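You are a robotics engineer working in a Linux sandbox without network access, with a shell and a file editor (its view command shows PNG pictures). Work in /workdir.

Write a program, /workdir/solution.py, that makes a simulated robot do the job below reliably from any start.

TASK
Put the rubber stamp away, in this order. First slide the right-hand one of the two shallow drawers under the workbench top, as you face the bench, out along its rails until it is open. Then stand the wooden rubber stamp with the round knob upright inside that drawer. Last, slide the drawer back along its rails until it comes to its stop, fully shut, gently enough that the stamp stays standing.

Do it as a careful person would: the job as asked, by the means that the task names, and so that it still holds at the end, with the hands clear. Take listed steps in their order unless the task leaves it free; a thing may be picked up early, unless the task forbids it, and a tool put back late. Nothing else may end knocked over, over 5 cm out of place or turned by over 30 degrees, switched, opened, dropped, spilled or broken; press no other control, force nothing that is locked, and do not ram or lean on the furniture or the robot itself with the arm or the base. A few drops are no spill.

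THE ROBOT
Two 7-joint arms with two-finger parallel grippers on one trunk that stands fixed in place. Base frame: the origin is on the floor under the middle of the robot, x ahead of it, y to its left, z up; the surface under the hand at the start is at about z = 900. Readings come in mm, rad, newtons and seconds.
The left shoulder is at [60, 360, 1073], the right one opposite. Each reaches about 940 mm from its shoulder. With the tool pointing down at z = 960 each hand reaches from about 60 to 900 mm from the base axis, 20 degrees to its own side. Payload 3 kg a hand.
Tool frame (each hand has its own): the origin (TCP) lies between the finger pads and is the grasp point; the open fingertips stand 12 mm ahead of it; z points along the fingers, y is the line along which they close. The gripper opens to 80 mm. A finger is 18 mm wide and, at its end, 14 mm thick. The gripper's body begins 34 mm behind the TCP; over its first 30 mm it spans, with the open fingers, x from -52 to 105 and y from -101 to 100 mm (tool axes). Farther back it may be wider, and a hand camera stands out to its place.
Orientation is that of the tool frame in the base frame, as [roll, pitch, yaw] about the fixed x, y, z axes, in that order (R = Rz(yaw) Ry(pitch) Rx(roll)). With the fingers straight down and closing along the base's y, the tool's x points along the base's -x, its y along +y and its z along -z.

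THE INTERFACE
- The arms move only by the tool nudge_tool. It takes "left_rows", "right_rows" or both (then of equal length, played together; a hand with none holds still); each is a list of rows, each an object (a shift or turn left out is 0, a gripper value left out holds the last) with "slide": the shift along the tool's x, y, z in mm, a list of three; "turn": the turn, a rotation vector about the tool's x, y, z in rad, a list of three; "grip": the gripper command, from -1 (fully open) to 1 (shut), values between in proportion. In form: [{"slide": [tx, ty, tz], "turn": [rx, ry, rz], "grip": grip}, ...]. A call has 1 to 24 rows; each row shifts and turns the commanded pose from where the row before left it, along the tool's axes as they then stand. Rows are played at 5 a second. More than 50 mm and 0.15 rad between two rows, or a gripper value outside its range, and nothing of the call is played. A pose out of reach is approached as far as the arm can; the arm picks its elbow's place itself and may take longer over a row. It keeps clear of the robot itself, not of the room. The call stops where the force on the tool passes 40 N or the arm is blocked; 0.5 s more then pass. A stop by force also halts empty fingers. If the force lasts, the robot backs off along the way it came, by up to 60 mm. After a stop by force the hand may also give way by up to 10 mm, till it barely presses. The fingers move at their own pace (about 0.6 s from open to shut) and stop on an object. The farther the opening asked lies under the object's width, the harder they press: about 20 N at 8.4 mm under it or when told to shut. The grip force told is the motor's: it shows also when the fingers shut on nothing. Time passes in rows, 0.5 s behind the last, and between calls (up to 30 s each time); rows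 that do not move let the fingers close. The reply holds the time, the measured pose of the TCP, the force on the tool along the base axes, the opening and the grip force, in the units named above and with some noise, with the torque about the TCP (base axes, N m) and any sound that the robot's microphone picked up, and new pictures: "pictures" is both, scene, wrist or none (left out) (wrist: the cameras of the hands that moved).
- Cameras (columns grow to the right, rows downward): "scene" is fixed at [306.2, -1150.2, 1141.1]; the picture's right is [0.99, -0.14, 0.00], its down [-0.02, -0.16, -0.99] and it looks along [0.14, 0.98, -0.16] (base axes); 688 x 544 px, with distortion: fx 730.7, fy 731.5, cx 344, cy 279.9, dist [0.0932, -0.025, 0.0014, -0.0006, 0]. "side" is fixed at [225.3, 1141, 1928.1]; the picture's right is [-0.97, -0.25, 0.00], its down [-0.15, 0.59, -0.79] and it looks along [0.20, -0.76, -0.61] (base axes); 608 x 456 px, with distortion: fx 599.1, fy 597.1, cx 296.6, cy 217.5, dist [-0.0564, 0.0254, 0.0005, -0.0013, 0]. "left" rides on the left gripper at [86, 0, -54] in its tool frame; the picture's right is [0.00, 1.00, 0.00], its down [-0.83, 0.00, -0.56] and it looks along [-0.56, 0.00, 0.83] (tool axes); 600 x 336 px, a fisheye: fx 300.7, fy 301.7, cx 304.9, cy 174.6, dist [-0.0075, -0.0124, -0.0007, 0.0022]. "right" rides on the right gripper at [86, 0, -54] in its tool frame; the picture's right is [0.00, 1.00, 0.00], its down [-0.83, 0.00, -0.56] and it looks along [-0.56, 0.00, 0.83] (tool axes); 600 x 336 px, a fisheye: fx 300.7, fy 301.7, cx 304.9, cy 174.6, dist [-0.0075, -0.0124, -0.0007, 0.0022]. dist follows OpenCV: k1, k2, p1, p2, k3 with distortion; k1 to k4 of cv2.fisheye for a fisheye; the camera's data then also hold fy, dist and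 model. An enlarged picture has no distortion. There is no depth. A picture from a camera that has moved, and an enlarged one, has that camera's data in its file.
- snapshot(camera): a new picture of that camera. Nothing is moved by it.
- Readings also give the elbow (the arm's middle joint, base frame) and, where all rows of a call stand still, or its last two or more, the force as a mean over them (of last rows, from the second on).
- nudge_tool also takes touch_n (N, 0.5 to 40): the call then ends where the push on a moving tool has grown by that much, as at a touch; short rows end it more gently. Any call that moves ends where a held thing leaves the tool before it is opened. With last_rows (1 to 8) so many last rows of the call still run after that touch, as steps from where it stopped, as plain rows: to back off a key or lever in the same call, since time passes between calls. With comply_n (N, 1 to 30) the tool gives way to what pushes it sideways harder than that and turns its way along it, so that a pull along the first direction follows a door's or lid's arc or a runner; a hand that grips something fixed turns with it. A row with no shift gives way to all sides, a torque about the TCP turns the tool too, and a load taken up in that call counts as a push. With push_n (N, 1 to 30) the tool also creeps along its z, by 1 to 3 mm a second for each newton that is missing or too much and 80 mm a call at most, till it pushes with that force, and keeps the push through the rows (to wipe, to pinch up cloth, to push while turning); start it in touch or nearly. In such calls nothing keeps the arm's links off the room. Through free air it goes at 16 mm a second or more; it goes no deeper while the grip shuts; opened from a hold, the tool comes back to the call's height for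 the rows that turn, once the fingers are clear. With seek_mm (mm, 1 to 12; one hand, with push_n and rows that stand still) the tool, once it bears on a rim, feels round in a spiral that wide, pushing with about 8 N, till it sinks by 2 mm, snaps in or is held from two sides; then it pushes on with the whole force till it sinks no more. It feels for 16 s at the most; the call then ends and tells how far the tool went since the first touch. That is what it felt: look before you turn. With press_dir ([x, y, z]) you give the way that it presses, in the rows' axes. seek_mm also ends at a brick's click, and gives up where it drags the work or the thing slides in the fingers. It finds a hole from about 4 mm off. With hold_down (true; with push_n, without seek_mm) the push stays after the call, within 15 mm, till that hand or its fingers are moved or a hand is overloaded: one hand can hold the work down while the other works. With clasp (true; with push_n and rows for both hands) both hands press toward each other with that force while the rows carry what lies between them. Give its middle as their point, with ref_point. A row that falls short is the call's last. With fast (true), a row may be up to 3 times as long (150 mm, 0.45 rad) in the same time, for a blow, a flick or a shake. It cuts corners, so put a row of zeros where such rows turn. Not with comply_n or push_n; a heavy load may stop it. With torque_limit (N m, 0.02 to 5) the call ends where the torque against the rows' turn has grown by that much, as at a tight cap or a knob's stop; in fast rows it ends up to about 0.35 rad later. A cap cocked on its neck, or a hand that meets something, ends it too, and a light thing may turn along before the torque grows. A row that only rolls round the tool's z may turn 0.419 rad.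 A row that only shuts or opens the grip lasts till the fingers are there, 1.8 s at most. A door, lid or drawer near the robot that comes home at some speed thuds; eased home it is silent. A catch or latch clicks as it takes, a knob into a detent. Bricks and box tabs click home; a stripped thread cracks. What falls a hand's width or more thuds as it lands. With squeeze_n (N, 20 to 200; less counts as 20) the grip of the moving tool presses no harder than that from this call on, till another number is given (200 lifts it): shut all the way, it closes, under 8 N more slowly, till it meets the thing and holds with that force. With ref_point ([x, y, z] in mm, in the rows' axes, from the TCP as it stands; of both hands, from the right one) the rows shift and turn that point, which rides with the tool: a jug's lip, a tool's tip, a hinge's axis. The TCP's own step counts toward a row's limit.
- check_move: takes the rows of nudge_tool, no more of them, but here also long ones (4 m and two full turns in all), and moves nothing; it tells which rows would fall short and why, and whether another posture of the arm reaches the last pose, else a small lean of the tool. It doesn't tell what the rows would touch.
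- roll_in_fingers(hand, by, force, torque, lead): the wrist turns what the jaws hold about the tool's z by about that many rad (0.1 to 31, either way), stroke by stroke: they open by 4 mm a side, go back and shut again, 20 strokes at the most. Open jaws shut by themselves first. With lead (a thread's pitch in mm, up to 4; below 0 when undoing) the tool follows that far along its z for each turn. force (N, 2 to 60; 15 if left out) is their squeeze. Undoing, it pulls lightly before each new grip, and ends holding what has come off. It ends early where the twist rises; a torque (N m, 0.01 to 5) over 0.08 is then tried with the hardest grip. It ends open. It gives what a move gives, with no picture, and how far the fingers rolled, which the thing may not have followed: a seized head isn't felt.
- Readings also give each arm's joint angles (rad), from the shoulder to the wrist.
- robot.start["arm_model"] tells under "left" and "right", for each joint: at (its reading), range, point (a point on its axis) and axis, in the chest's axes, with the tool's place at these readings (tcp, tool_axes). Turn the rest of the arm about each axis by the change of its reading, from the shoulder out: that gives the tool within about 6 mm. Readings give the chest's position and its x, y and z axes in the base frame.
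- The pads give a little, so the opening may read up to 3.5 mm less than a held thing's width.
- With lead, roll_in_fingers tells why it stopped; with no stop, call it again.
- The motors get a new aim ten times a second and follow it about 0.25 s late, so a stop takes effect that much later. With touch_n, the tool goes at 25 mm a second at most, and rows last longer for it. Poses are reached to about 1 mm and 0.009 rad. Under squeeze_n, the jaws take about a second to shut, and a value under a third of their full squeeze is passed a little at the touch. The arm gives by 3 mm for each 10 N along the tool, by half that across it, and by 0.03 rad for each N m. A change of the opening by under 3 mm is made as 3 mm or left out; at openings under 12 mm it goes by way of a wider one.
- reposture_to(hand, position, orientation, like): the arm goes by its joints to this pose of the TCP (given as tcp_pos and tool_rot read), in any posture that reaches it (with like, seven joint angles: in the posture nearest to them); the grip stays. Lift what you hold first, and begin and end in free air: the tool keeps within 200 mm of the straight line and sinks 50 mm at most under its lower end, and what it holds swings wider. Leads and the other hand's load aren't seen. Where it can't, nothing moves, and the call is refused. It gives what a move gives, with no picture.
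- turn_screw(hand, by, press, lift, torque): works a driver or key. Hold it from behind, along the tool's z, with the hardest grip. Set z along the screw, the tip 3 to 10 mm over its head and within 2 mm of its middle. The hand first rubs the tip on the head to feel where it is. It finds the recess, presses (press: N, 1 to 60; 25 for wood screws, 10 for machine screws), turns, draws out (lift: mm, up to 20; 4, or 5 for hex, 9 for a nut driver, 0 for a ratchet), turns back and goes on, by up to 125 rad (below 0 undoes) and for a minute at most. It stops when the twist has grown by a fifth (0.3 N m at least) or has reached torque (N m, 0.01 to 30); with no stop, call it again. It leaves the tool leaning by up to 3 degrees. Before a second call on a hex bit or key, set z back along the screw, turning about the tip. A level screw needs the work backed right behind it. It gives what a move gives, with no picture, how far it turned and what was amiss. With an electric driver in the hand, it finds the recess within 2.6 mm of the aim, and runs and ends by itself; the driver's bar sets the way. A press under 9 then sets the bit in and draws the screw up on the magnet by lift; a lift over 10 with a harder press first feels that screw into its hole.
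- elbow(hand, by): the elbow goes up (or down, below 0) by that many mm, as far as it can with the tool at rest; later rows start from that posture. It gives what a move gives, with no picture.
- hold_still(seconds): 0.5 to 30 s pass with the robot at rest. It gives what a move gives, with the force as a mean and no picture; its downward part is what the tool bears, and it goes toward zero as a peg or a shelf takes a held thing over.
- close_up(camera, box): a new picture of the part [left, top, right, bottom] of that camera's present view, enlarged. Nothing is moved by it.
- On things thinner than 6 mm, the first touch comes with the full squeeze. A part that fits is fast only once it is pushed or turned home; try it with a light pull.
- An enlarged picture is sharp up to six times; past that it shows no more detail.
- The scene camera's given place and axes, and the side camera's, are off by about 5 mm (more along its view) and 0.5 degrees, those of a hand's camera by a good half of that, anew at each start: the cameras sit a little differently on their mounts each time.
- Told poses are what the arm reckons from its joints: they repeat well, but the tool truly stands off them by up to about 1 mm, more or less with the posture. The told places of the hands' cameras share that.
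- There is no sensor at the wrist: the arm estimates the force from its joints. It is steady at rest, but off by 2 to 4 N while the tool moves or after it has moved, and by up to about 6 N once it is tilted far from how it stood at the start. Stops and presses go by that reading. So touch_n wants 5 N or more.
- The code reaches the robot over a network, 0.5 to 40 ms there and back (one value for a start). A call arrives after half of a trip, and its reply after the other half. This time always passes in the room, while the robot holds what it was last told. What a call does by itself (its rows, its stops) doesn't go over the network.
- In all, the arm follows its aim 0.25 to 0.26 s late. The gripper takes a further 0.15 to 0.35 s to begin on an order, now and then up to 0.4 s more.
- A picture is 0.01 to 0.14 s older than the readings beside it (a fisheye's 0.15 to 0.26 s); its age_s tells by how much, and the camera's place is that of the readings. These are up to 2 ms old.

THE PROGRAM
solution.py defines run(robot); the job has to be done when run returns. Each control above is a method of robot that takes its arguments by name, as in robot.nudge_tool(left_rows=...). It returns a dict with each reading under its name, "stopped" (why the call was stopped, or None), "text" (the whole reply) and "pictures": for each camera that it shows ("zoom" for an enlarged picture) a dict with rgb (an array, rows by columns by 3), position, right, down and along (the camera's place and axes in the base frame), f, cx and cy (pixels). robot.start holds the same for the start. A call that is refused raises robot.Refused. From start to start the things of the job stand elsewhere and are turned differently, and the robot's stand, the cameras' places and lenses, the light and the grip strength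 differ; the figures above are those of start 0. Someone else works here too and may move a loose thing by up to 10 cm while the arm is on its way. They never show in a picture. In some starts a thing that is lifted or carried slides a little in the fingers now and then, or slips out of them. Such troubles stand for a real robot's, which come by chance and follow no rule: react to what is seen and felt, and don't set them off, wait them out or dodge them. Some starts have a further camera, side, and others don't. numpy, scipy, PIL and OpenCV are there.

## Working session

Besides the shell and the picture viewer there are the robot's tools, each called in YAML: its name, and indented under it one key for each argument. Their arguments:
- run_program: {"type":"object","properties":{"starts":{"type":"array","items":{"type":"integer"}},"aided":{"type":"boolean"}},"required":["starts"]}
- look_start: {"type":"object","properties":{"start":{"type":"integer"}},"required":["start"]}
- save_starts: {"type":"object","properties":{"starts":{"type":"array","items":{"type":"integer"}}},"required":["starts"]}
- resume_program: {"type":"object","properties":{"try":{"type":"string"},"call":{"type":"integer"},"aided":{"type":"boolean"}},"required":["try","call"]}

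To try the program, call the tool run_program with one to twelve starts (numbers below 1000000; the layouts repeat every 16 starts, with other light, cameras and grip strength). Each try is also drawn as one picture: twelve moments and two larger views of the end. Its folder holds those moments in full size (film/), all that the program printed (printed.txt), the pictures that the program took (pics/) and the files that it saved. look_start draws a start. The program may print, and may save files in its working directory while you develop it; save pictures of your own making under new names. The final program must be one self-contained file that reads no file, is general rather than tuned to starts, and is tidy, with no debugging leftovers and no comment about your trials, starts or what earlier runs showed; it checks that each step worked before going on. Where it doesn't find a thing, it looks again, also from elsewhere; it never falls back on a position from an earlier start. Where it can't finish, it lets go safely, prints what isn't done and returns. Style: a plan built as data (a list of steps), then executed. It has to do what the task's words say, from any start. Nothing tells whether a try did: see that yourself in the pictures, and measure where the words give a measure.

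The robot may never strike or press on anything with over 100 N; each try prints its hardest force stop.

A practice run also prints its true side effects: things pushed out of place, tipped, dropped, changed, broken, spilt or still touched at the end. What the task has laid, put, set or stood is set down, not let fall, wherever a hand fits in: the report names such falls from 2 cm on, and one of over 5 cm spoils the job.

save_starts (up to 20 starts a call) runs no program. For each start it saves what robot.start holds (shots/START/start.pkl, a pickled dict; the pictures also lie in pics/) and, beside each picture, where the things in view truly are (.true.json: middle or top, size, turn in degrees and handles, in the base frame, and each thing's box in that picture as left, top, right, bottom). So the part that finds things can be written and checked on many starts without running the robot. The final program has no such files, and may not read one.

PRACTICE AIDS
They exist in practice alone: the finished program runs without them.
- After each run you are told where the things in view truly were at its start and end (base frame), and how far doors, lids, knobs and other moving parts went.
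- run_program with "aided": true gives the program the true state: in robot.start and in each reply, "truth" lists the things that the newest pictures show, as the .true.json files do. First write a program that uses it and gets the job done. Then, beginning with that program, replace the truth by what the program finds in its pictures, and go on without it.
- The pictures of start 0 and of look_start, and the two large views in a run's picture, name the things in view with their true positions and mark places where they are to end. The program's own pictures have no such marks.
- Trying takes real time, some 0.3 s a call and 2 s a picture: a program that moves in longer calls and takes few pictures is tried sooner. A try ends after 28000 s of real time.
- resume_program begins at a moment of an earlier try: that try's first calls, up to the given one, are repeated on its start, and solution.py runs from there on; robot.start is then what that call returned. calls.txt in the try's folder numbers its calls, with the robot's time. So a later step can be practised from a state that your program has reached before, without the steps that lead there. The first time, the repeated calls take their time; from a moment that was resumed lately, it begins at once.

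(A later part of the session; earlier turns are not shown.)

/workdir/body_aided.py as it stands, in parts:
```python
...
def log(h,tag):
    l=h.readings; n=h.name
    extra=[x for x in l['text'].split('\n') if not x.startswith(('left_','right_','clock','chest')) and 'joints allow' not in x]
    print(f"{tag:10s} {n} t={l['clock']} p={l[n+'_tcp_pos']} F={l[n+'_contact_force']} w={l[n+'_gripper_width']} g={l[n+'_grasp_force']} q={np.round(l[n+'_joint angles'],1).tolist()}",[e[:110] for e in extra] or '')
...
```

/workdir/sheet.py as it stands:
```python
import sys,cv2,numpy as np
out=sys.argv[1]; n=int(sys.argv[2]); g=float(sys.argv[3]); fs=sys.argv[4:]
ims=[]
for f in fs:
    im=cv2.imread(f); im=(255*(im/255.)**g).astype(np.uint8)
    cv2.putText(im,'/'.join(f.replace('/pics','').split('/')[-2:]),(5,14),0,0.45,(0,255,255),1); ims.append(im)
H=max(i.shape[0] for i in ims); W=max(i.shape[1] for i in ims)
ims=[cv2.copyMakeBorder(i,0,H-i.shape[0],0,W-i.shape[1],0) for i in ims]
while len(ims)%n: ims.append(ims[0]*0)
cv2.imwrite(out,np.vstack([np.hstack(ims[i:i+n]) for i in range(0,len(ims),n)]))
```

run_program:
  starts: [16,17,18,19,20,23,25,26]
  aided: true

```text
start 16: the program ran to its end; ended at 134 s after 81 calls; force stops 0; side effects: none; picture: runs/009_start16/film.png
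truly, at the start (base frame, mm): right dispatch bench drawer middle [795.0, -9.0, 778.0], slid to 0.0 (shut 0.0, open 415.0); rubber stamp middle [799.0, 105.0, 939.0], turned -138.0 degrees; stock card middle [698.0, 360.0, 900.0], turned -90.0 degrees; stock card middle [688.0, 200.0, 900.0], turned -85.0 degrees; boxed bulb middle [728.0, 520.0, 957.0], turned -77.0 degrees; desk fan vanes middle [851.0, -370.0, 1165.0], turned to 0.0 degrees (shut 0.0, open 180.0); desk fan speed dial middle [823.0, -370.0, 947.0], turned to 0.0 degrees (shut 0.0, open 120.0); boxed bulb middle [698.0, 630.0, 957.0], turned -90.0 degrees; ink pad middle [882.0, 157.0, 907.0], turned -90.0 degrees; desk fan middle [893.0, -370.0, 1099.0], turned -90.0 degrees; front open carton flap middle [903.0, 550.0, 1078.0], turned to 135.0 degrees (shut 0.0, open 150.0); sponge middle [918.0, -80.0, 916.0]; ink pad lid middle [954.0, 157.0, 902.0], turned to 180.0 degrees (shut 0.0, open 180.0); right open carton flap middle [1028.0, 400.0, 1082.0], turned to 118.0 degrees (shut 0.0, open 150.0)
truly, at the end (base frame, mm): right dispatch bench drawer middle [795.0, -9.0, 778.0], slid to 0.0 (shut 0.0, open 415.0); rubber stamp middle [903.0, 103.0, 786.0], turned -118.0 degrees; stock card middle [688.0, 200.0, 900.0], turned -85.0 degrees
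truly, parts that move: right dispatch bench drawer slides from 0 (shut) to 415 (open) mm: 0 at the start, 0 to 415 on the way, 0 at the end; desk fan vanes turns from 0 (shut) to 180 (open) degrees: 0 at the start, 0 to 0 on the way, 0 at the end; desk fan speed dial turns from 0 (shut) to 120 (open) degrees: 0 at the start, 0 to 0 on the way, 0 at the end; front open carton flap turns from 0 (shut) to 150 (open) degrees: 135 at the start, 135 to 135 on the way, 135 at the end; ink pad lid turns from 0 (shut) to 180 (open) degrees: 180 at the start, 180 to 180 on the way, 180 at the end; right open carton flap turns from 0 (shut) to 150 (open) degrees: 118 at the start, 118 to 118 on the way, 118 at the end; spray bottle trigger turns from 0 (shut) to 20 (open) degrees: -0 at the start, -0 to -0 on the way, -0 at the end

start 17: the program ran to its end; ended at 143 s after 83 calls; force stops 0; side effects: none; picture: runs/009_start17/film.png
truly, at the start (base frame, mm): right dispatch bench drawer middle [795.0, 91.0, 778.0], slid to 0.0 (shut 0.0, open 415.0); rubber stamp middle [703.0, 91.0, 939.0], turned -91.0 degrees; desk fan vanes middle [851.0, -270.0, 1165.0], turned to 0.0 degrees (shut 0.0, open 180.0); desk fan speed dial middle [823.0, -270.0, 947.0], turned to 0.0 degrees (shut 0.0, open 120.0); stock card middle [688.0, 300.0, 900.0], turned -85.0 degrees; desk fan middle [893.0, -270.0, 1099.0], turned -90.0 degrees; stock card middle [698.0, 460.0, 900.0], turned -90.0 degrees; ink pad middle [790.0, 210.0, 907.0], turned -90.0 degrees; boxed bulb middle [728.0, 620.0, 957.0], turned -77.0 degrees; ink pad lid middle [862.0, 210.0, 902.0], turned to 180.0 degrees (shut 0.0, open 180.0); sponge middle [918.0, 20.0, 916.0]
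truly, at the end (base frame, mm): right dispatch bench drawer middle [795.0, 91.0, 778.0], slid to 0.0 (shut 0.0, open 415.0); rubber stamp middle [899.0, 90.0, 786.0], turned -69.0 degrees; stock card middle [688.0, 300.0, 900.0], turned -85.0 degrees; ink pad middle [790.0, 210.0, 907.0], turned -90.0 degrees
truly, parts that move: right dispatch bench drawer slides from 0 (shut) to 415 (open) mm: 0 at the start, 0 to 415 on the way, 0 at the end; desk fan vanes turns from 0 (shut) to 180 (open) degrees: 0 at the start, 0 to 0 on the way, 0 at the end; desk fan speed dial turns from 0 (shut) to 120 (open) degrees: 0 at the start, 0 to 0 on the way, 0 at the end; ink pad lid turns from 0 (shut) to 180 (open) degrees: 180 at the start, 180 to 180 on the way, 180 at the end

start 18: the program ran to its end; ended at 134 s after 81 calls; force stops 0; side effects: none; picture: runs/009_start18/film.png
truly, at the start (base frame, mm): right dispatch bench drawer middle [795.0, 41.0, 778.0], slid to 0.0 (shut 0.0, open 415.0); rubber stamp middle [660.0, 70.0, 939.0], turned 54.0 degrees; desk fan vanes middle [851.0, -320.0, 1165.0], turned to 0.0 degrees (shut 0.0, open 180.0); desk fan speed dial middle [823.0, -320.0, 947.0], turned to 0.0 degrees (shut 0.0, open 120.0); stock card middle [688.0, 250.0, 900.0], turned -85.0 degrees; desk fan middle [893.0, -320.0, 1099.0], turned -90.0 degrees; stock card middle [698.0, 410.0, 900.0], turned -90.0 degrees; boxed bulb middle [728.0, 570.0, 957.0], turned -77.0 degrees; sponge middle [918.0, -30.0, 916.0]
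truly, at the end (base frame, mm): right dispatch bench drawer middle [795.0, 41.0, 778.0], slid to 0.0 (shut 0.0, open 415.0); rubber stamp middle [899.0, 69.0, 786.0], turned 80.0 degrees; stock card middle [688.0, 250.0, 900.0], turned -85.0 degrees
truly, parts that move: right dispatch bench drawer slides from 0 (shut) to 415 (open) mm: 0 at the start, 0 to 415 on the way, 0 at the end; desk fan vanes turns from 0 (shut) to 180 (open) degrees: 0 at the start, 0 to 0 on the way, 0 at the end; desk fan speed dial turns from 0 (shut) to 120 (open) degrees: 0 at the start, 0 to 0 on the way, 0 at the end; ink pad lid turns from 0 (shut) to 180 (open) degrees: 180 at the start, 180 to 180 on the way, 180 at the end

start 19: the program crashed; ended at 142 s after 84 calls; force stops 3, the hardest at 52 N; side effects: stamp tipped; bench drawer2 is still touched; picture: runs/009_start19/film.png
truly, at the start (base frame, mm): right dispatch bench drawer middle [845.0, 91.0, 778.0], slid to 0.0 (shut 0.0, open 415.0); rubber stamp middle [673.0, 169.0, 939.0], turned -167.0 degrees; stock card middle [748.0, 460.0, 900.0], turned -90.0 degrees; stock card middle [738.0, 300.0, 900.0], turned -85.0 degrees; boxed bulb middle [778.0, 620.0, 957.0], turned -77.0 degrees; boxed bulb middle [748.0, 730.0, 957.0], turned -90.0 degrees; desk fan vanes middle [901.0, -270.0, 1165.0], turned to 0.0 degrees (shut 0.0, open 180.0); desk fan speed dial middle [873.0, -270.0, 947.0], turned to 0.0 degrees (shut 0.0, open 120.0)
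truly, at the end (base frame, mm): right dispatch bench drawer middle [722.0, 91.0, 778.0], slid to 122.4 (shut 0.0, open 415.0); rubber stamp middle [924.0, 74.0, 763.0], turned -160.0 degrees; stock card middle [738.0, 300.0, 900.0], turned -85.0 degrees; stock card middle [748.0, 460.0, 900.0], turned -90.0 degrees; sponge middle [968.0, 20.0, 916.0]
truly, parts that move: right dispatch bench drawer slides from 0 (shut) to 415 (open) mm: 0 at the start, 0 to 415 on the way, 122.4 at the end; desk fan vanes turns from 0 (shut) to 180 (open) degrees: 0 at the start, 0 to 0 on the way, 0 at the end; desk fan speed dial turns from 0 (shut) to 120 (open) degrees: 0 at the start, 0 to 0 on the way, 0 at the end; ink pad lid turns from 0 (shut) to 180 (open) degrees: 180 at the start, 180 to 180 on the way, 180 at the end
Traceback (most recent call last):
  File "solution.py", line 258, in run
    h.goto(b.at(-100)); h.goto(b.at(-170,0,250),R)
                        ~~~~~~^^^^^^^^^^^^^^^^^^^^
  File "solution.py", line 152, in goto
    self.follow([(pos, self.rot if rot is None else rot)], **options)
    ~~~~~~~~~~~^^^^^^^^^^^^^^^^^^^^^^^^^^^^^^^^^^^^^^^^^^^^^^^^^^^^^^
  File "solution.py", line 149, in follow
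    raise Failed(f"the {self.name} hand did not get there ({why})")
<run_path>.Failed: the right hand did not get there (stopped in row 2 (right hand): the force on the tool passed its limit at 52 N (the readings are from after the stop); the commanded pose is now the measured one)

start 20: the program ran to its end; ended at 137 s after 81 calls; force stops 0; side effects: none; picture: runs/009_start20/film.png
truly, at the start (base frame, mm): right dispatch bench drawer middle [845.0, 91.0, 778.0], slid to 0.0 (shut 0.0, open 415.0); rubber stamp middle [846.0, 276.0, 939.0], turned -33.0 degrees; desk fan vanes middle [901.0, -270.0, 1165.0], turned to 0.0 degrees (shut 0.0, open 180.0); stock card middle [738.0, 300.0, 900.0], turned -85.0 degrees; desk fan speed dial middle [873.0, -270.0, 947.0], turned to 0.0 degrees (shut 0.0, open 120.0); stock card middle [748.0, 460.0, 900.0], turned -90.0 degrees; desk fan middle [943.0, -270.0, 1099.0], turned -90.0 degrees
truly, at the end (base frame, mm): right dispatch bench drawer middle [845.0, 91.0, 778.0], slid to 0.0 (shut 0.0, open 415.0); rubber stamp middle [951.0, 244.0, 786.0], turned -27.0 degrees; stock card middle [738.0, 300.0, 900.0], turned -85.0 degrees
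truly, parts that move: right dispatch bench drawer slides from 0 (shut) to 415 (open) mm: 0 at the start, 0 to 415 on the way, 0 at the end; desk fan vanes turns from 0 (shut) to 180 (open) degrees: 0 at the start, 0 to 0 on the way, 0 at the end; desk fan speed dial turns from 0 (shut) to 120 (open) degrees: 0 at the start, 0 to 0 on the way, 0 at the end; ink pad lid turns from 0 (shut) to 180 (open) degrees: 180 at the start, 180 to 180 on the way, 180 at the end; right open carton flap turns from 0 (shut) to 150 (open) degrees: 118 at the start, 118 to 118 on the way, 118 at the end; front open carton flap turns from 0 (shut) to 150 (open) degrees: 135 at the start, 135 to 135 on the way, 135 at the end

start 23: the program ran to its end; ended at 139 s after 81 calls; force stops 0; side effects: none; picture: runs/009_start23/film.png
truly, at the start (base frame, mm): right dispatch bench drawer middle [845.0, 91.0, 778.0], slid to 0.0 (shut 0.0, open 415.0); rubber stamp middle [698.0, -8.0, 939.0], turned -38.0 degrees; stock card middle [738.0, 300.0, 900.0], turned -85.0 degrees; stock card middle [748.0, 460.0, 900.0], turned -90.0 degrees; desk fan vanes middle [901.0, -270.0, 1165.0], turned to 0.0 degrees (shut 0.0, open 180.0); boxed bulb middle [778.0, 620.0, 957.0], turned -77.0 degrees; desk fan speed dial middle [873.0, -270.0, 947.0], turned to 0.0 degrees (shut 0.0, open 120.0); desk fan middle [943.0, -270.0, 1099.0], turned -90.0 degrees; boxed bulb middle [748.0, 730.0, 957.0], turned -90.0 degrees
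truly, at the end (base frame, mm): right dispatch bench drawer middle [845.0, 91.0, 778.0], slid to 0.0 (shut 0.0, open 415.0); rubber stamp middle [948.0, -7.0, 786.0], turned -67.0 degrees; stock card middle [738.0, 300.0, 900.0], turned -85.0 degrees
truly, parts that move: right dispatch bench drawer slides from 0 (shut) to 415 (open) mm: 0 at the start, 0 to 415 on the way, 0 at the end; desk fan vanes turns from 0 (shut) to 180 (open) degrees: 0 at the start, 0 to 0 on the way, 0 at the end; desk fan speed dial turns from 0 (shut) to 120 (open) degrees: 0 at the start, 0 to 0 on the way, 0 at the end; ink pad lid turns from 0 (shut) to 180 (open) degrees: 180 at the start, 180 to 180 on the way, 180 at the end

start 25: the program ran to its end; ended at 141 s after 83 calls; force stops 0; side effects: none; picture: runs/009_start25/film.png
truly, at the start (base frame, mm): right dispatch bench drawer middle [795.0, 91.0, 778.0], slid to 0.0 (shut 0.0, open 415.0); rubber stamp middle [809.0, 33.0, 939.0], turned -177.0 degrees; desk fan vanes middle [851.0, -270.0, 1165.0], turned to 0.0 degrees (shut 0.0, open 180.0); stock card middle [688.0, 300.0, 900.0], turned -85.0 degrees; desk fan speed dial middle [823.0, -270.0, 947.0], turned to 0.0 degrees (shut 0.0, open 120.0); desk fan middle [893.0, -270.0, 1099.0], turned -90.0 degrees; ink pad middle [798.0, 210.0, 907.0], turned -90.0 degrees; stock card middle [698.0, 460.0, 900.0], turned -90.0 degrees; ink pad lid middle [870.0, 210.0, 902.0], turned to 180.0 degrees (shut 0.0, open 180.0); sponge middle [918.0, 20.0, 916.0]
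truly, at the end (base frame, mm): right dispatch bench drawer middle [795.0, 91.0, 778.0], slid to 0.0 (shut 0.0, open 415.0); rubber stamp middle [906.0, 29.0, 786.0], turned -153.0 degrees; stock card middle [688.0, 300.0, 900.0], turned -85.0 degrees; ink pad middle [798.0, 210.0, 907.0], turned -90.0 degrees
truly, parts that move: right dispatch bench drawer slides from 0 (shut) to 415 (open) mm: 0 at the start, 0 to 415 on the way, 0 at the end; desk fan vanes turns from 0 (shut) to 180 (open) degrees: 0 at the start, 0 to 0 on the way, 0 at the end; desk fan speed dial turns from 0 (shut) to 120 (open) degrees: 0 at the start, 0 to 0 on the way, 0 at the end; ink pad lid turns from 0 (shut) to 180 (open) degrees: 180 at the start, 180 to 180 on the way, 180 at the end; spray bottle trigger turns from 0 (shut) to 20 (open) degrees: -0 at the start, -0 to -0 on the way, -0 at the end

start 26: the program ran to its end; ended at 139 s after 81 calls; force stops 0; side effects: none; picture: runs/009_start26/film.png
truly, at the start (base frame, mm): right dispatch bench drawer middle [795.0, 41.0, 778.0], slid to 0.0 (shut 0.0, open 415.0); rubber stamp middle [716.0, 8.0, 939.0], turned 46.0 degrees; stock card middle [688.0, 250.0, 900.0], turned -85.0 degrees; stock card middle [698.0, 410.0, 900.0], turned -90.0 degrees; ink pad middle [830.0, 160.0, 907.0], turned -90.0 degrees; desk fan vanes middle [851.0, -320.0, 1165.0], turned to 0.0 degrees (shut 0.0, open 180.0); boxed bulb middle [728.0, 570.0, 957.0], turned -77.0 degrees; desk fan speed dial middle [823.0, -320.0, 947.0], turned to 0.0 degrees (shut 0.0, open 120.0); ink pad lid middle [902.0, 160.0, 902.0], turned to 180.0 degrees (shut 0.0, open 180.0); desk fan middle [893.0, -320.0, 1099.0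], turned -90.0 degrees
truly, at the end (base frame, mm): right dispatch bench drawer middle [795.0, 41.0, 778.0], slid to 0.0 (shut 0.0, open 415.0); rubber stamp middle [899.0, 7.0, 786.0], turned 74.0 degrees; stock card middle [688.0, 250.0, 900.0], turned -85.0 degrees; ink pad middle [830.0, 160.0, 907.0], turned -90.0 degrees
truly, parts that move: right dispatch bench drawer slides from 0 (shut) to 415 (open) mm: 0 at the start, 0 to 415 on the way, 0 at the end; desk fan vanes turns from 0 (shut) to 180 (open) degrees: 0 at the start, 0 to 0 on the way, 0 at the end; desk fan speed dial turns from 0 (shut) to 120 (open) degrees: 0 at the start, 0 to 0 on the way, 0 at the end; ink pad lid turns from 0 (shut) to 180 (open) degrees: 180 at the start, 180 to 180 on the way, 180 at the end
```

```bash
cd /workdir && ls runs/009_start19; grep -v '^slide' runs/009_start19/log.txt | cut -c1-230; for s in 16 17 18 20 23 25 26; do echo == $s; grep -e 'see ' -e '^grasp' -e off runs/009_start$s/log.txt | cut -c1-110 | tr '\n' ' ' | sed 's/  */ /g; s/\.0//g'; echo; done
```

```text
calls.txt
film
film.png
log.txt
pics
printed.txt
solution.py
poke       right t=22.6 p=[644.6, 91.5, 798.2] F=[-2.5, 1.9, 2.7] w=0.0 g=35.2 q=[0.7, 1.0, 0.2, 1.7, -2.4, 1.3, -2.0] ['stopped in row 6 (right hand): the force on the tool changed by as much as was asked; the commanded pose now 
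grip       right t=28.3 p=[667.2, 90.8, 798.2] F=[-1.2, 0.7, 1.4] w=11.3 g=45.5 q=[0.6, 1.0, 0.2, 1.6, -2.4, 1.3, -2.0] 
opened 407.5
   see survey ([673.0, 169.0, 939.0], -167.0, 0)
view       left t=71.5 p=[672.7, 168.5, 1072.7] F=[0.1, 1.6, 2.4] w=80.0 g=0.0 q=[0.0, 0.3, 0.3, 1.7, -0.1, 1.2, 0.1] ['stops so far: 1, the hardest at 40 N']
   see view ([673.0, 169.0, 939.0], -167.0, 0)
   see near ([673.0, 169.0, 939.0], -167.0, 0)
   see at ([673.0, 169.0, 939.0], -167.0, 0)
grasp      left t=77.2 p=[673.7, 170.0, 960.8] F=[0.4, 2.3, 2.1] w=29.9 g=45.2 q=[0.0, 0.4, 0.3, 1.8, -0.1, 0.9, 0.1] ['stops so far: 1, the hardest at 40 N']
   see grasped ([673.0, 171.0, 939.0], -166.0, 1)
lift       left t=78.8 p=[673.1, 170.0, 1006.1] F=[1.3, 1.1, -1.5] w=29.9 g=45.4 q=[0.0, 0.4, 0.3, 1.8, -0.1, 1.0, 0.1] ['stops so far: 1, the hardest at 40 N']
   see lifted ([673.0, 170.0, 984.0], -166.0, 1)
carried    left t=80.5 p=[538.2, 169.7, 1005.5] F=[1.2, 2.0, 0.2] w=0.0 g=34.9 q=[0.1, -0.0, 0.3, 2.3, -0.0, 0.9, 0.4] ['heard: thud', 'stops so far: 1, the hardest at 40 N', 'stopped in row 6 (left hand): the held thing left the 
   see carried ([619.0, 70.0, 765.0], -151.0, 87)
lowered    left t=82.9 p=[533.7, 168.9, 834.8] F=[-0.7, 0.5, 1.7] w=0.0 g=34.8 q=[0.1, 0.3, 0.2, 2.4, -0.2, 0.5, 0.5] ['stops so far: 1, the hardest at 40 N']
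   see lowered ([620.0, 74.0, 763.0], -149.0, 89)
down       left t=85.3 p=[534.3, 168.5, 799.5] F=[1.5, 1.0, 2.5] w=0.0 g=34.6 q=[0.1, 0.4, 0.2, 2.3, -0.2, 0.4, 0.5] ['stops so far: 1, the hardest at 40 N']
   off [ 0.3 -0.5 -9.5]
   see placed ([620.0, 74.0, 763.0], -149.0, 89)
   see above ([620.0, 74.0, 763.0], -149.0, 89)
regrip     right t=110.5 p=[256.2, 89.2, 788.0] F=[-1.8, 2.8, 0.6] w=0.0 g=33.1 q=[0.7, 0.5, 0.6, 2.3, -1.6, 1.0, -2.1] ['stops so far: 1, the hardest at 40 N']
poke       right t=140.0 p=[647.3, 90.2, 797.7] F=[-0.3, 1.4, 0.1] w=0.0 g=31.2 q=[0.6, 0.9, 0.2, 1.7, -2.2, 1.0, -2.1] ['stops so far: 2, the hardest at 47 N', 'stopped in row 6 (right hand): the force on the tool changed by as m
== 16
 see survey ([799, 105, 939], -138, 0) see view ([799, 105, 939], -138, 0) see near ([799, 105, 939], -138, 0) see at ([799, 105, 939], -138, 0) grasp left t=76.1 p=[797.7, 104.8, 961.2] F=[0.4, 0.7, 2.1] w=29.8 g=38 q=[0.2, 0.7, 0.2, 1.6, -0.2, 0. see grasped ([799, 105, 939], -138, 0) see lifted ([799, 105, 984], -138, 0) see carried ([486, 104, 983], -118, 5) see lowered ([486, 104, 809], -118, 5) off [0.2 0.7 2.5] see placed ([488, 103, 786], -118, 0) see above ([488, 103, 786], -118, 0) 
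== 17
 see survey ([703, 91, 939], -91, 0) see view ([703, 91, 939], -91, 0) see near ([703, 91, 939], -91, 0) see at ([703, 91, 939], -91, 0) grasp left t=83.6 p=[703.5, 90.5, 961.7] F=[-0.4, -2.2, 1.5] w=30 g=24.9 q=[0.2, 0.5, 0.3, 1.7, -0.2, 0 see grasped ([703, 91, 939], -91, 0) see lifted ([703, 91, 984], -91, 0) see carried ([484, 91, 984], -69, 0) see lowered ([484, 90, 812], -69, 0) off [ 1.7 -0.9 -0.4] see placed ([484, 90, 786], -69, 0) see above ([484, 90, 786], -69, 0) 
== 18
 see survey ([660, 70, 939], 54, 0) see view ([660, 70, 939], 54, 0) see near ([660, 70, 939], 54, 0) see at ([660, 70, 939], 54, 0) grasp left t=77.1 p=[659.8, 70.2, 962.7] F=[-1.9, 1.1, 1.3] w=30.1 g=20.8 q=[0.2, 0.4, 0.3, 1.8, -0.2, 0. see grasped ([660, 70, 939], 54, 0) see lifted ([661, 69, 983], 54, 0) see carried ([485, 71, 983], 80, 0) see lowered ([483, 70, 811], 80, 0) off [-0.6 -1. 0.7] see placed ([484, 69, 786], 80, 0) see above ([484, 69, 786], 80, 0) 
== 20
 see survey ([846, 276, 939], -33, 0) see view ([846, 276, 939], -33, 0) see near ([846, 276, 939], -33, 0) see at ([846, 276, 939], -33, 0) grasp left t=78.9 p=[846, 275.3, 962.3] F=[0, 0.3, 1.8] w=29.9 g=28.6 q=[0.1, 0.7, 0.1, 1.5, -0.1, 0. see grasped ([846, 276, 939], -33, 0) see lifted ([846, 277, 984], -33, 0) see carried ([534, 242, 983], -27, 1) see lowered ([534, 242, 810], -27, 3) off [ 0. -0.1 1.7] see placed ([536, 244, 786], -27, 0) see above ([536, 244, 786], -27, 0) 
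== 23
 see survey ([698, -8, 939], -38, 0) see view ([698, -8, 939], -38, 0) see near ([698, -8, 939], -38, 0) see at ([698, -8, 939], -38, 0) grasp right t=80.7 p=[697.4, -7.4, 961.7] F=[1.2, 1.7, 1.5] w=29.9 g=28.4 q=[0.6, 0.5, -0.2, 1.7, 0.1, 0. see grasped ([698, -8, 939], -38, 0) see lifted ([697, -8, 984], -38, 0) see carried ([535, -9, 983], -67, 1) see lowered ([533, -8, 812], -67, 0) off [-1. 1.3 -0.4] see placed ([533, -7, 786], -67, 0) see above ([533, -7, 786], -67, 0) 
== 25
 see survey ([809, 33, 939], -177, 0) see view ([809, 33, 939], -177, 0) see near ([809, 33, 939], -177, 0) see at ([809, 33, 939], -177, 0) grasp left t=79.1 p=[808.2, 33.8, 962] F=[1.7, -1.4, -0.3] w=29.8 g=31.7 q=[0.2, 0.8, 0.3, 1.4, -0.4, 0 see grasped ([809, 33, 939], -176, 0) see lifted ([809, 32, 983], -176, 4) see carried ([484, 31, 982], -152, 4) see lowered ([486, 31, 811], -152, 4) off [ 1. -1.1 1.6] see placed ([487, 29, 786], -153, 0) see above ([487, 29, 786], -153, 0) 
== 26
 see survey ([716, 8, 939], 46, 0) see view ([716, 8, 939], 46, 0) see near ([716, 8, 939], 46, 0) see at ([716, 8, 939], 46, 0) grasp left t=81 p=[715.9, 8.1, 962.3] F=[0.3, 2.1, 1.5] w=30 g=22.8 q=[0.3, 0.6, 0.3, 1.6, -0.2, 0.6, see grasped ([716, 8, 939], 46, 0) see lifted ([716, 9, 984], 46, 0) see carried ([485, 8, 984], 74, 0) see lowered ([484, 8, 811], 74, 0) off [-0.2 -0.4 0.2] see placed ([484, 8, 786], 74, 0) see above ([484, 8, 786], 74, 0) 
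```

View /workdir/runs/009_start19/film.png

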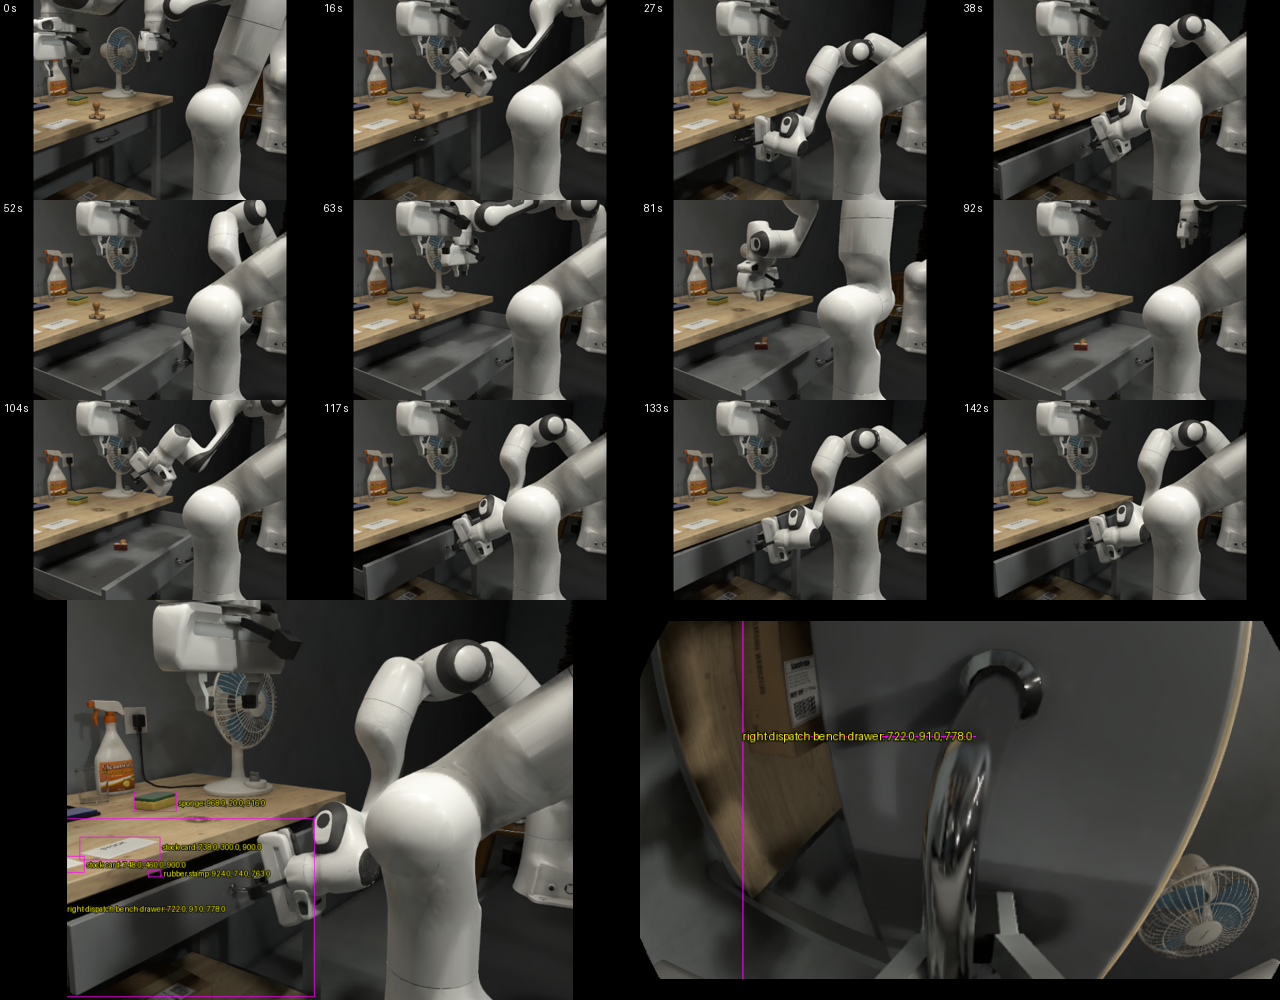

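```bash
cd /workdir && cat runs/009_start19/log.txt | cut -c1-260 | grep -v see | sed 's/q=\[[^]]*\]//' | head -50; cat runs/009_start19/calls.txt | sed -n '20,45p' | cut -c1-250
```

```text
poke       right t=22.6 p=[644.6, 91.5, 798.2] F=[-2.5, 1.9, 2.7] w=0.0 g=35.2  ['stopped in row 6 (right hand): the force on the tool changed by as much as was asked; the commanded pose now l']
grip       right t=28.3 p=[667.2, 90.8, 798.2] F=[-1.2, 0.7, 1.4] w=11.3 g=45.5  
slide      right t=29.2 p=[667.2, 90.8, 798.2] F=[7.4, 4.1, 1.4] w=11.3 g=44.9  
slide      right t=30.4 p=[666.3, 90.8, 798.5] F=[13.1, 3.5, 1.5] w=11.3 g=44.4  
slide      right t=31.3 p=[664.3, 90.7, 798.5] F=[19.7, 7.5, 0.2] w=11.3 g=45.1  
slide      right t=32.4 p=[659.2, 90.7, 798.3] F=[15.5, 3.7, 1.3] w=11.3 g=45.0  
slide      right t=33.4 p=[653.7, 90.8, 798.4] F=[11.2, 1.4, 1.7] w=11.3 g=45.2  
slide      right t=35.5 p=[560.3, 90.8, 798.5] F=[3.2, 0.5, 0.5] w=11.3 g=44.7  
slide      right t=36.6 p=[539.7, 90.6, 796.5] F=[2.0, -1.5, -3.7] w=11.0 g=45.1  
slide      right t=37.8 p=[520.3, 90.2, 794.1] F=[4.9, 0.1, -6.0] w=10.1 g=44.9  
slide      right t=39.6 p=[499.9, 92.0, 791.1] F=[0.3, 2.6, -0.5] w=0.0 g=34.7  ['stopped in row 3 (right hand): the held thing left the tool; the commanded pose is now the measured one']
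slide      right t=43.8 p=[410.4, 90.4, 789.5] F=[5.0, 3.3, -3.0] w=0.0 g=34.8  
slide      right t=48.1 p=[320.4, 90.1, 788.5] F=[3.8, 1.7, -3.9] w=0.0 g=35.0  
slide      right t=51.8 p=[253.6, 90.2, 787.7] F=[-2.0, 1.0, 0.2] w=0.0 g=34.9  ['stops so far: 1, the hardest at 40 N', 'stopped in row 16 (right hand): the force on the tool passed its limit at 40 N (the readings are fr
opened 407.5
view       left t=71.5 p=[672.7, 168.5, 1072.7] F=[0.1, 1.6, 2.4] w=80.0 g=0.0  ['stops so far: 1, the hardest at 40 N']
grasp      left t=77.2 p=[673.7, 170.0, 960.8] F=[0.4, 2.3, 2.1] w=29.9 g=45.2  ['stops so far: 1, the hardest at 40 N']
lift       left t=78.8 p=[673.1, 170.0, 1006.1] F=[1.3, 1.1, -1.5] w=29.9 g=45.4  ['stops so far: 1, the hardest at 40 N']
carried    left t=80.5 p=[538.2, 169.7, 1005.5] F=[1.2, 2.0, 0.2] w=0.0 g=34.9  ['heard: thud', 'stops so far: 1, the hardest at 40 N', 'stopped in row 6 (left hand): the held thing left the tool; the commanded pose is no
lowered    left t=82.9 p=[533.7, 168.9, 834.8] F=[-0.7, 0.5, 1.7] w=0.0 g=34.8  ['stops so far: 1, the hardest at 40 N']
down       left t=85.3 p=[534.3, 168.5, 799.5] F=[1.5, 1.0, 2.5] w=0.0 g=34.6  ['stops so far: 1, the hardest at 40 N']
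   off [ 0.3 -0.5 -9.5]
regrip     right t=110.5 p=[256.2, 89.2, 788.0] F=[-1.8, 2.8, 0.6] w=0.0 g=33.1  ['stops so far: 1, the hardest at 40 N']
slide      right t=113.0 p=[373.9, 89.8, 789.2] F=[-5.8, 0.6, 4.0] w=0.0 g=33.0  ['stops so far: 1, the hardest at 40 N']
slide      right t=115.6 p=[493.3, 89.9, 789.5] F=[-5.7, 1.4, 7.6] w=0.0 g=33.6  ['stops so far: 1, the hardest at 40 N']
slide      right t=116.7 p=[511.9, 89.8, 786.2] F=[-7.7, 1.7, -3.1] w=0.0 g=33.6  ['stops so far: 1, the hardest at 40 N']
slide      right t=117.9 p=[530.7, 89.6, 785.7] F=[-9.9, 0.0, -1.5] w=0.0 g=33.4  ['stops so far: 1, the hardest at 40 N']
slide      right t=119.0 p=[531.5, 89.7, 786.6] F=[-29.9, -11.3, 3.7] w=0.0 g=33.0  ['stops so far: 1, the hardest at 40 N']
slide      right t=119.9 p=[550.5, 87.4, 785.7] F=[-3.7, 0.1, -7.2] w=9.4 g=2.8  ['stops so far: 2, the hardest at 47 N', 'stopped in row 2 (right hand): the force on the tool passed its limit at 47 N (the readings are fr
slide      right t=122.6 p=[549.1, 90.3, 785.3] F=[-8.2, -1.2, 7.9] w=0.5 g=2.3  ['stops so far: 2, the hardest at 47 N']
slide      right t=125.3 p=[567.8, 90.3, 785.2] F=[-9.2, 1.1, 4.3] w=0.2 g=1.2  ['stops so far: 2, the hardest at 47 N']
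slide      right t=128.1 p=[588.9, 89.5, 786.5] F=[-7.7, 1.0, 4.2] w=0.2 g=1.0  ['stops so far: 2, the hardest at 47 N']
slide      right t=130.8 p=[607.5, 89.7, 786.4] F=[-8.8, 0.2, 4.3] w=0.2 g=1.8  ['stops so far: 2, the hardest at 47 N']
poke       right t=140.0 p=[647.3, 90.2, 797.7] F=[-0.3, 1.4, 0.1] w=0.0 g=31.2  ['stops so far: 2, the hardest at 47 N', 'stopped in row 6 (right hand): the force on the tool changed by as much as was asked; the commande
20 28.3 s nudge_tool
21 29.2 s nudge_tool
22 30.4 s nudge_tool
23 31.3 s nudge_tool
24 32.4 s nudge_tool
25 33.4 s nudge_tool
26 35.5 s nudge_tool
27 36.6 s nudge_tool
28 37.8 s nudge_tool
29 39.6 s nudge_tool
30 43.8 s nudge_tool
31 48.1 s nudge_tool
32 51.8 s nudge_tool
33 52.5 s nudge_tool
34 54.0 s nudge_tool
35 56.8 s nudge_tool
36 62.7 s reposture_to
37 64.7 s nudge_tool
38 64.7 s snapshot
39 68.6 s nudge_tool
40 71.5 s nudge_tool
41 71.5 s snapshot
42 72.5 s nudge_tool
43 72.5 s snapshot
44 75.2 s nudge_tool
45 75.3 s snapshot
```

```bash
cd /workdir && python sheet.py v/a.jpg 3 0.7 runs/009_start19/pics/00{3_left,4_right,7_right}.png runs/008_start15/pics/00{3_left,4_right,7_right}.png runs/009_start16/pics/00{3_left,4_right,7_right}.png runs/009_start19/pics/009_right.png runs/008_start15/pics/009_right.png runs/009_start16/pics/009_right.png; ls runs/009_start19/pics | grep png | tr '\n' ' '
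```

```text
000_left.png 000_right.png 000_scene.png 000_side.png 003_left.png 004_right.png 007_right.png 009_right.png 015_right.png 048_right.png 052_left.png 054_left.png 057_left.png 059_left.png 061_left.png 064_left.png 066_left.png 071_left.png 073_left.png 082_right.png 
```

View /workdir/v/a.jpg

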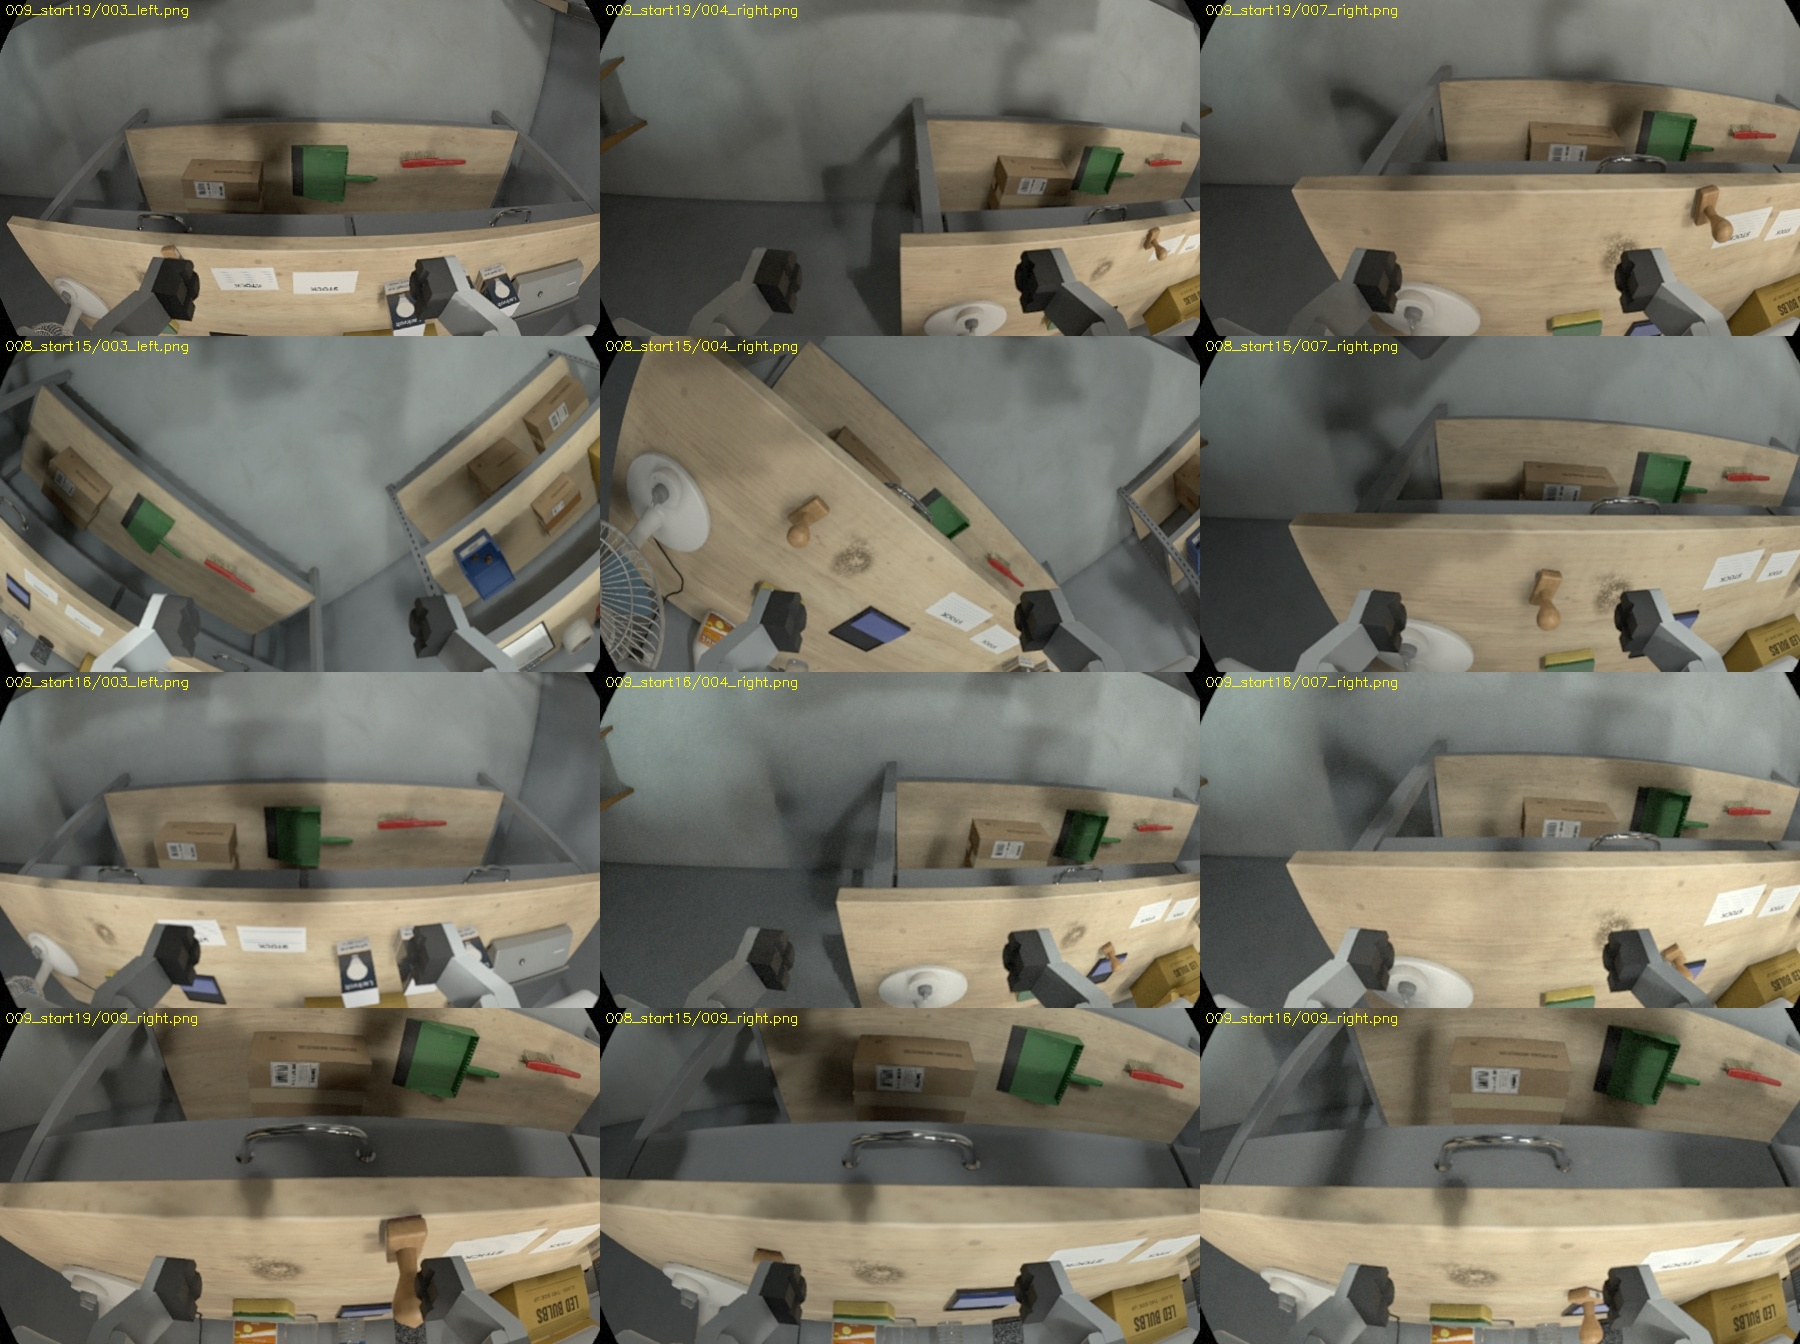

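```bash
cd /workdir && cat > t3.py <<'E'
import glob,cv2,numpy as np
from cam import *
rows=[]
for s in (16,19,20,26):
    fs=sorted(glob.glob(f'runs/009_start{s}/pics/*.png'))
    fs=[f for f in fs if int(f.split('/')[-1][:3])>40]
    sel=[fs[0],fs[1],fs[9]]
    ims=[]
    for f in sel:
        im=cv2.imread(f); ims.append(im)
    rows.append(np.hstack(ims))
im=np.vstack(rows); cv2.imwrite('v/a.jpg',(255*(im/255.)**0.75).astype(np.uint8))
f=cv2.GaussianBlur(im.astype(np.float32),(0,0),1.0)+4
c=np.log(f[...,2]/f[...,0]); 
cv2.imwrite('v/b.jpg',cv2.applyColorMap(np.clip((c+0.2)*200,0,255).astype(np.uint8),cv2.COLORMAP_TURBO))
E
python t3.py
```

```text
(no output)
```

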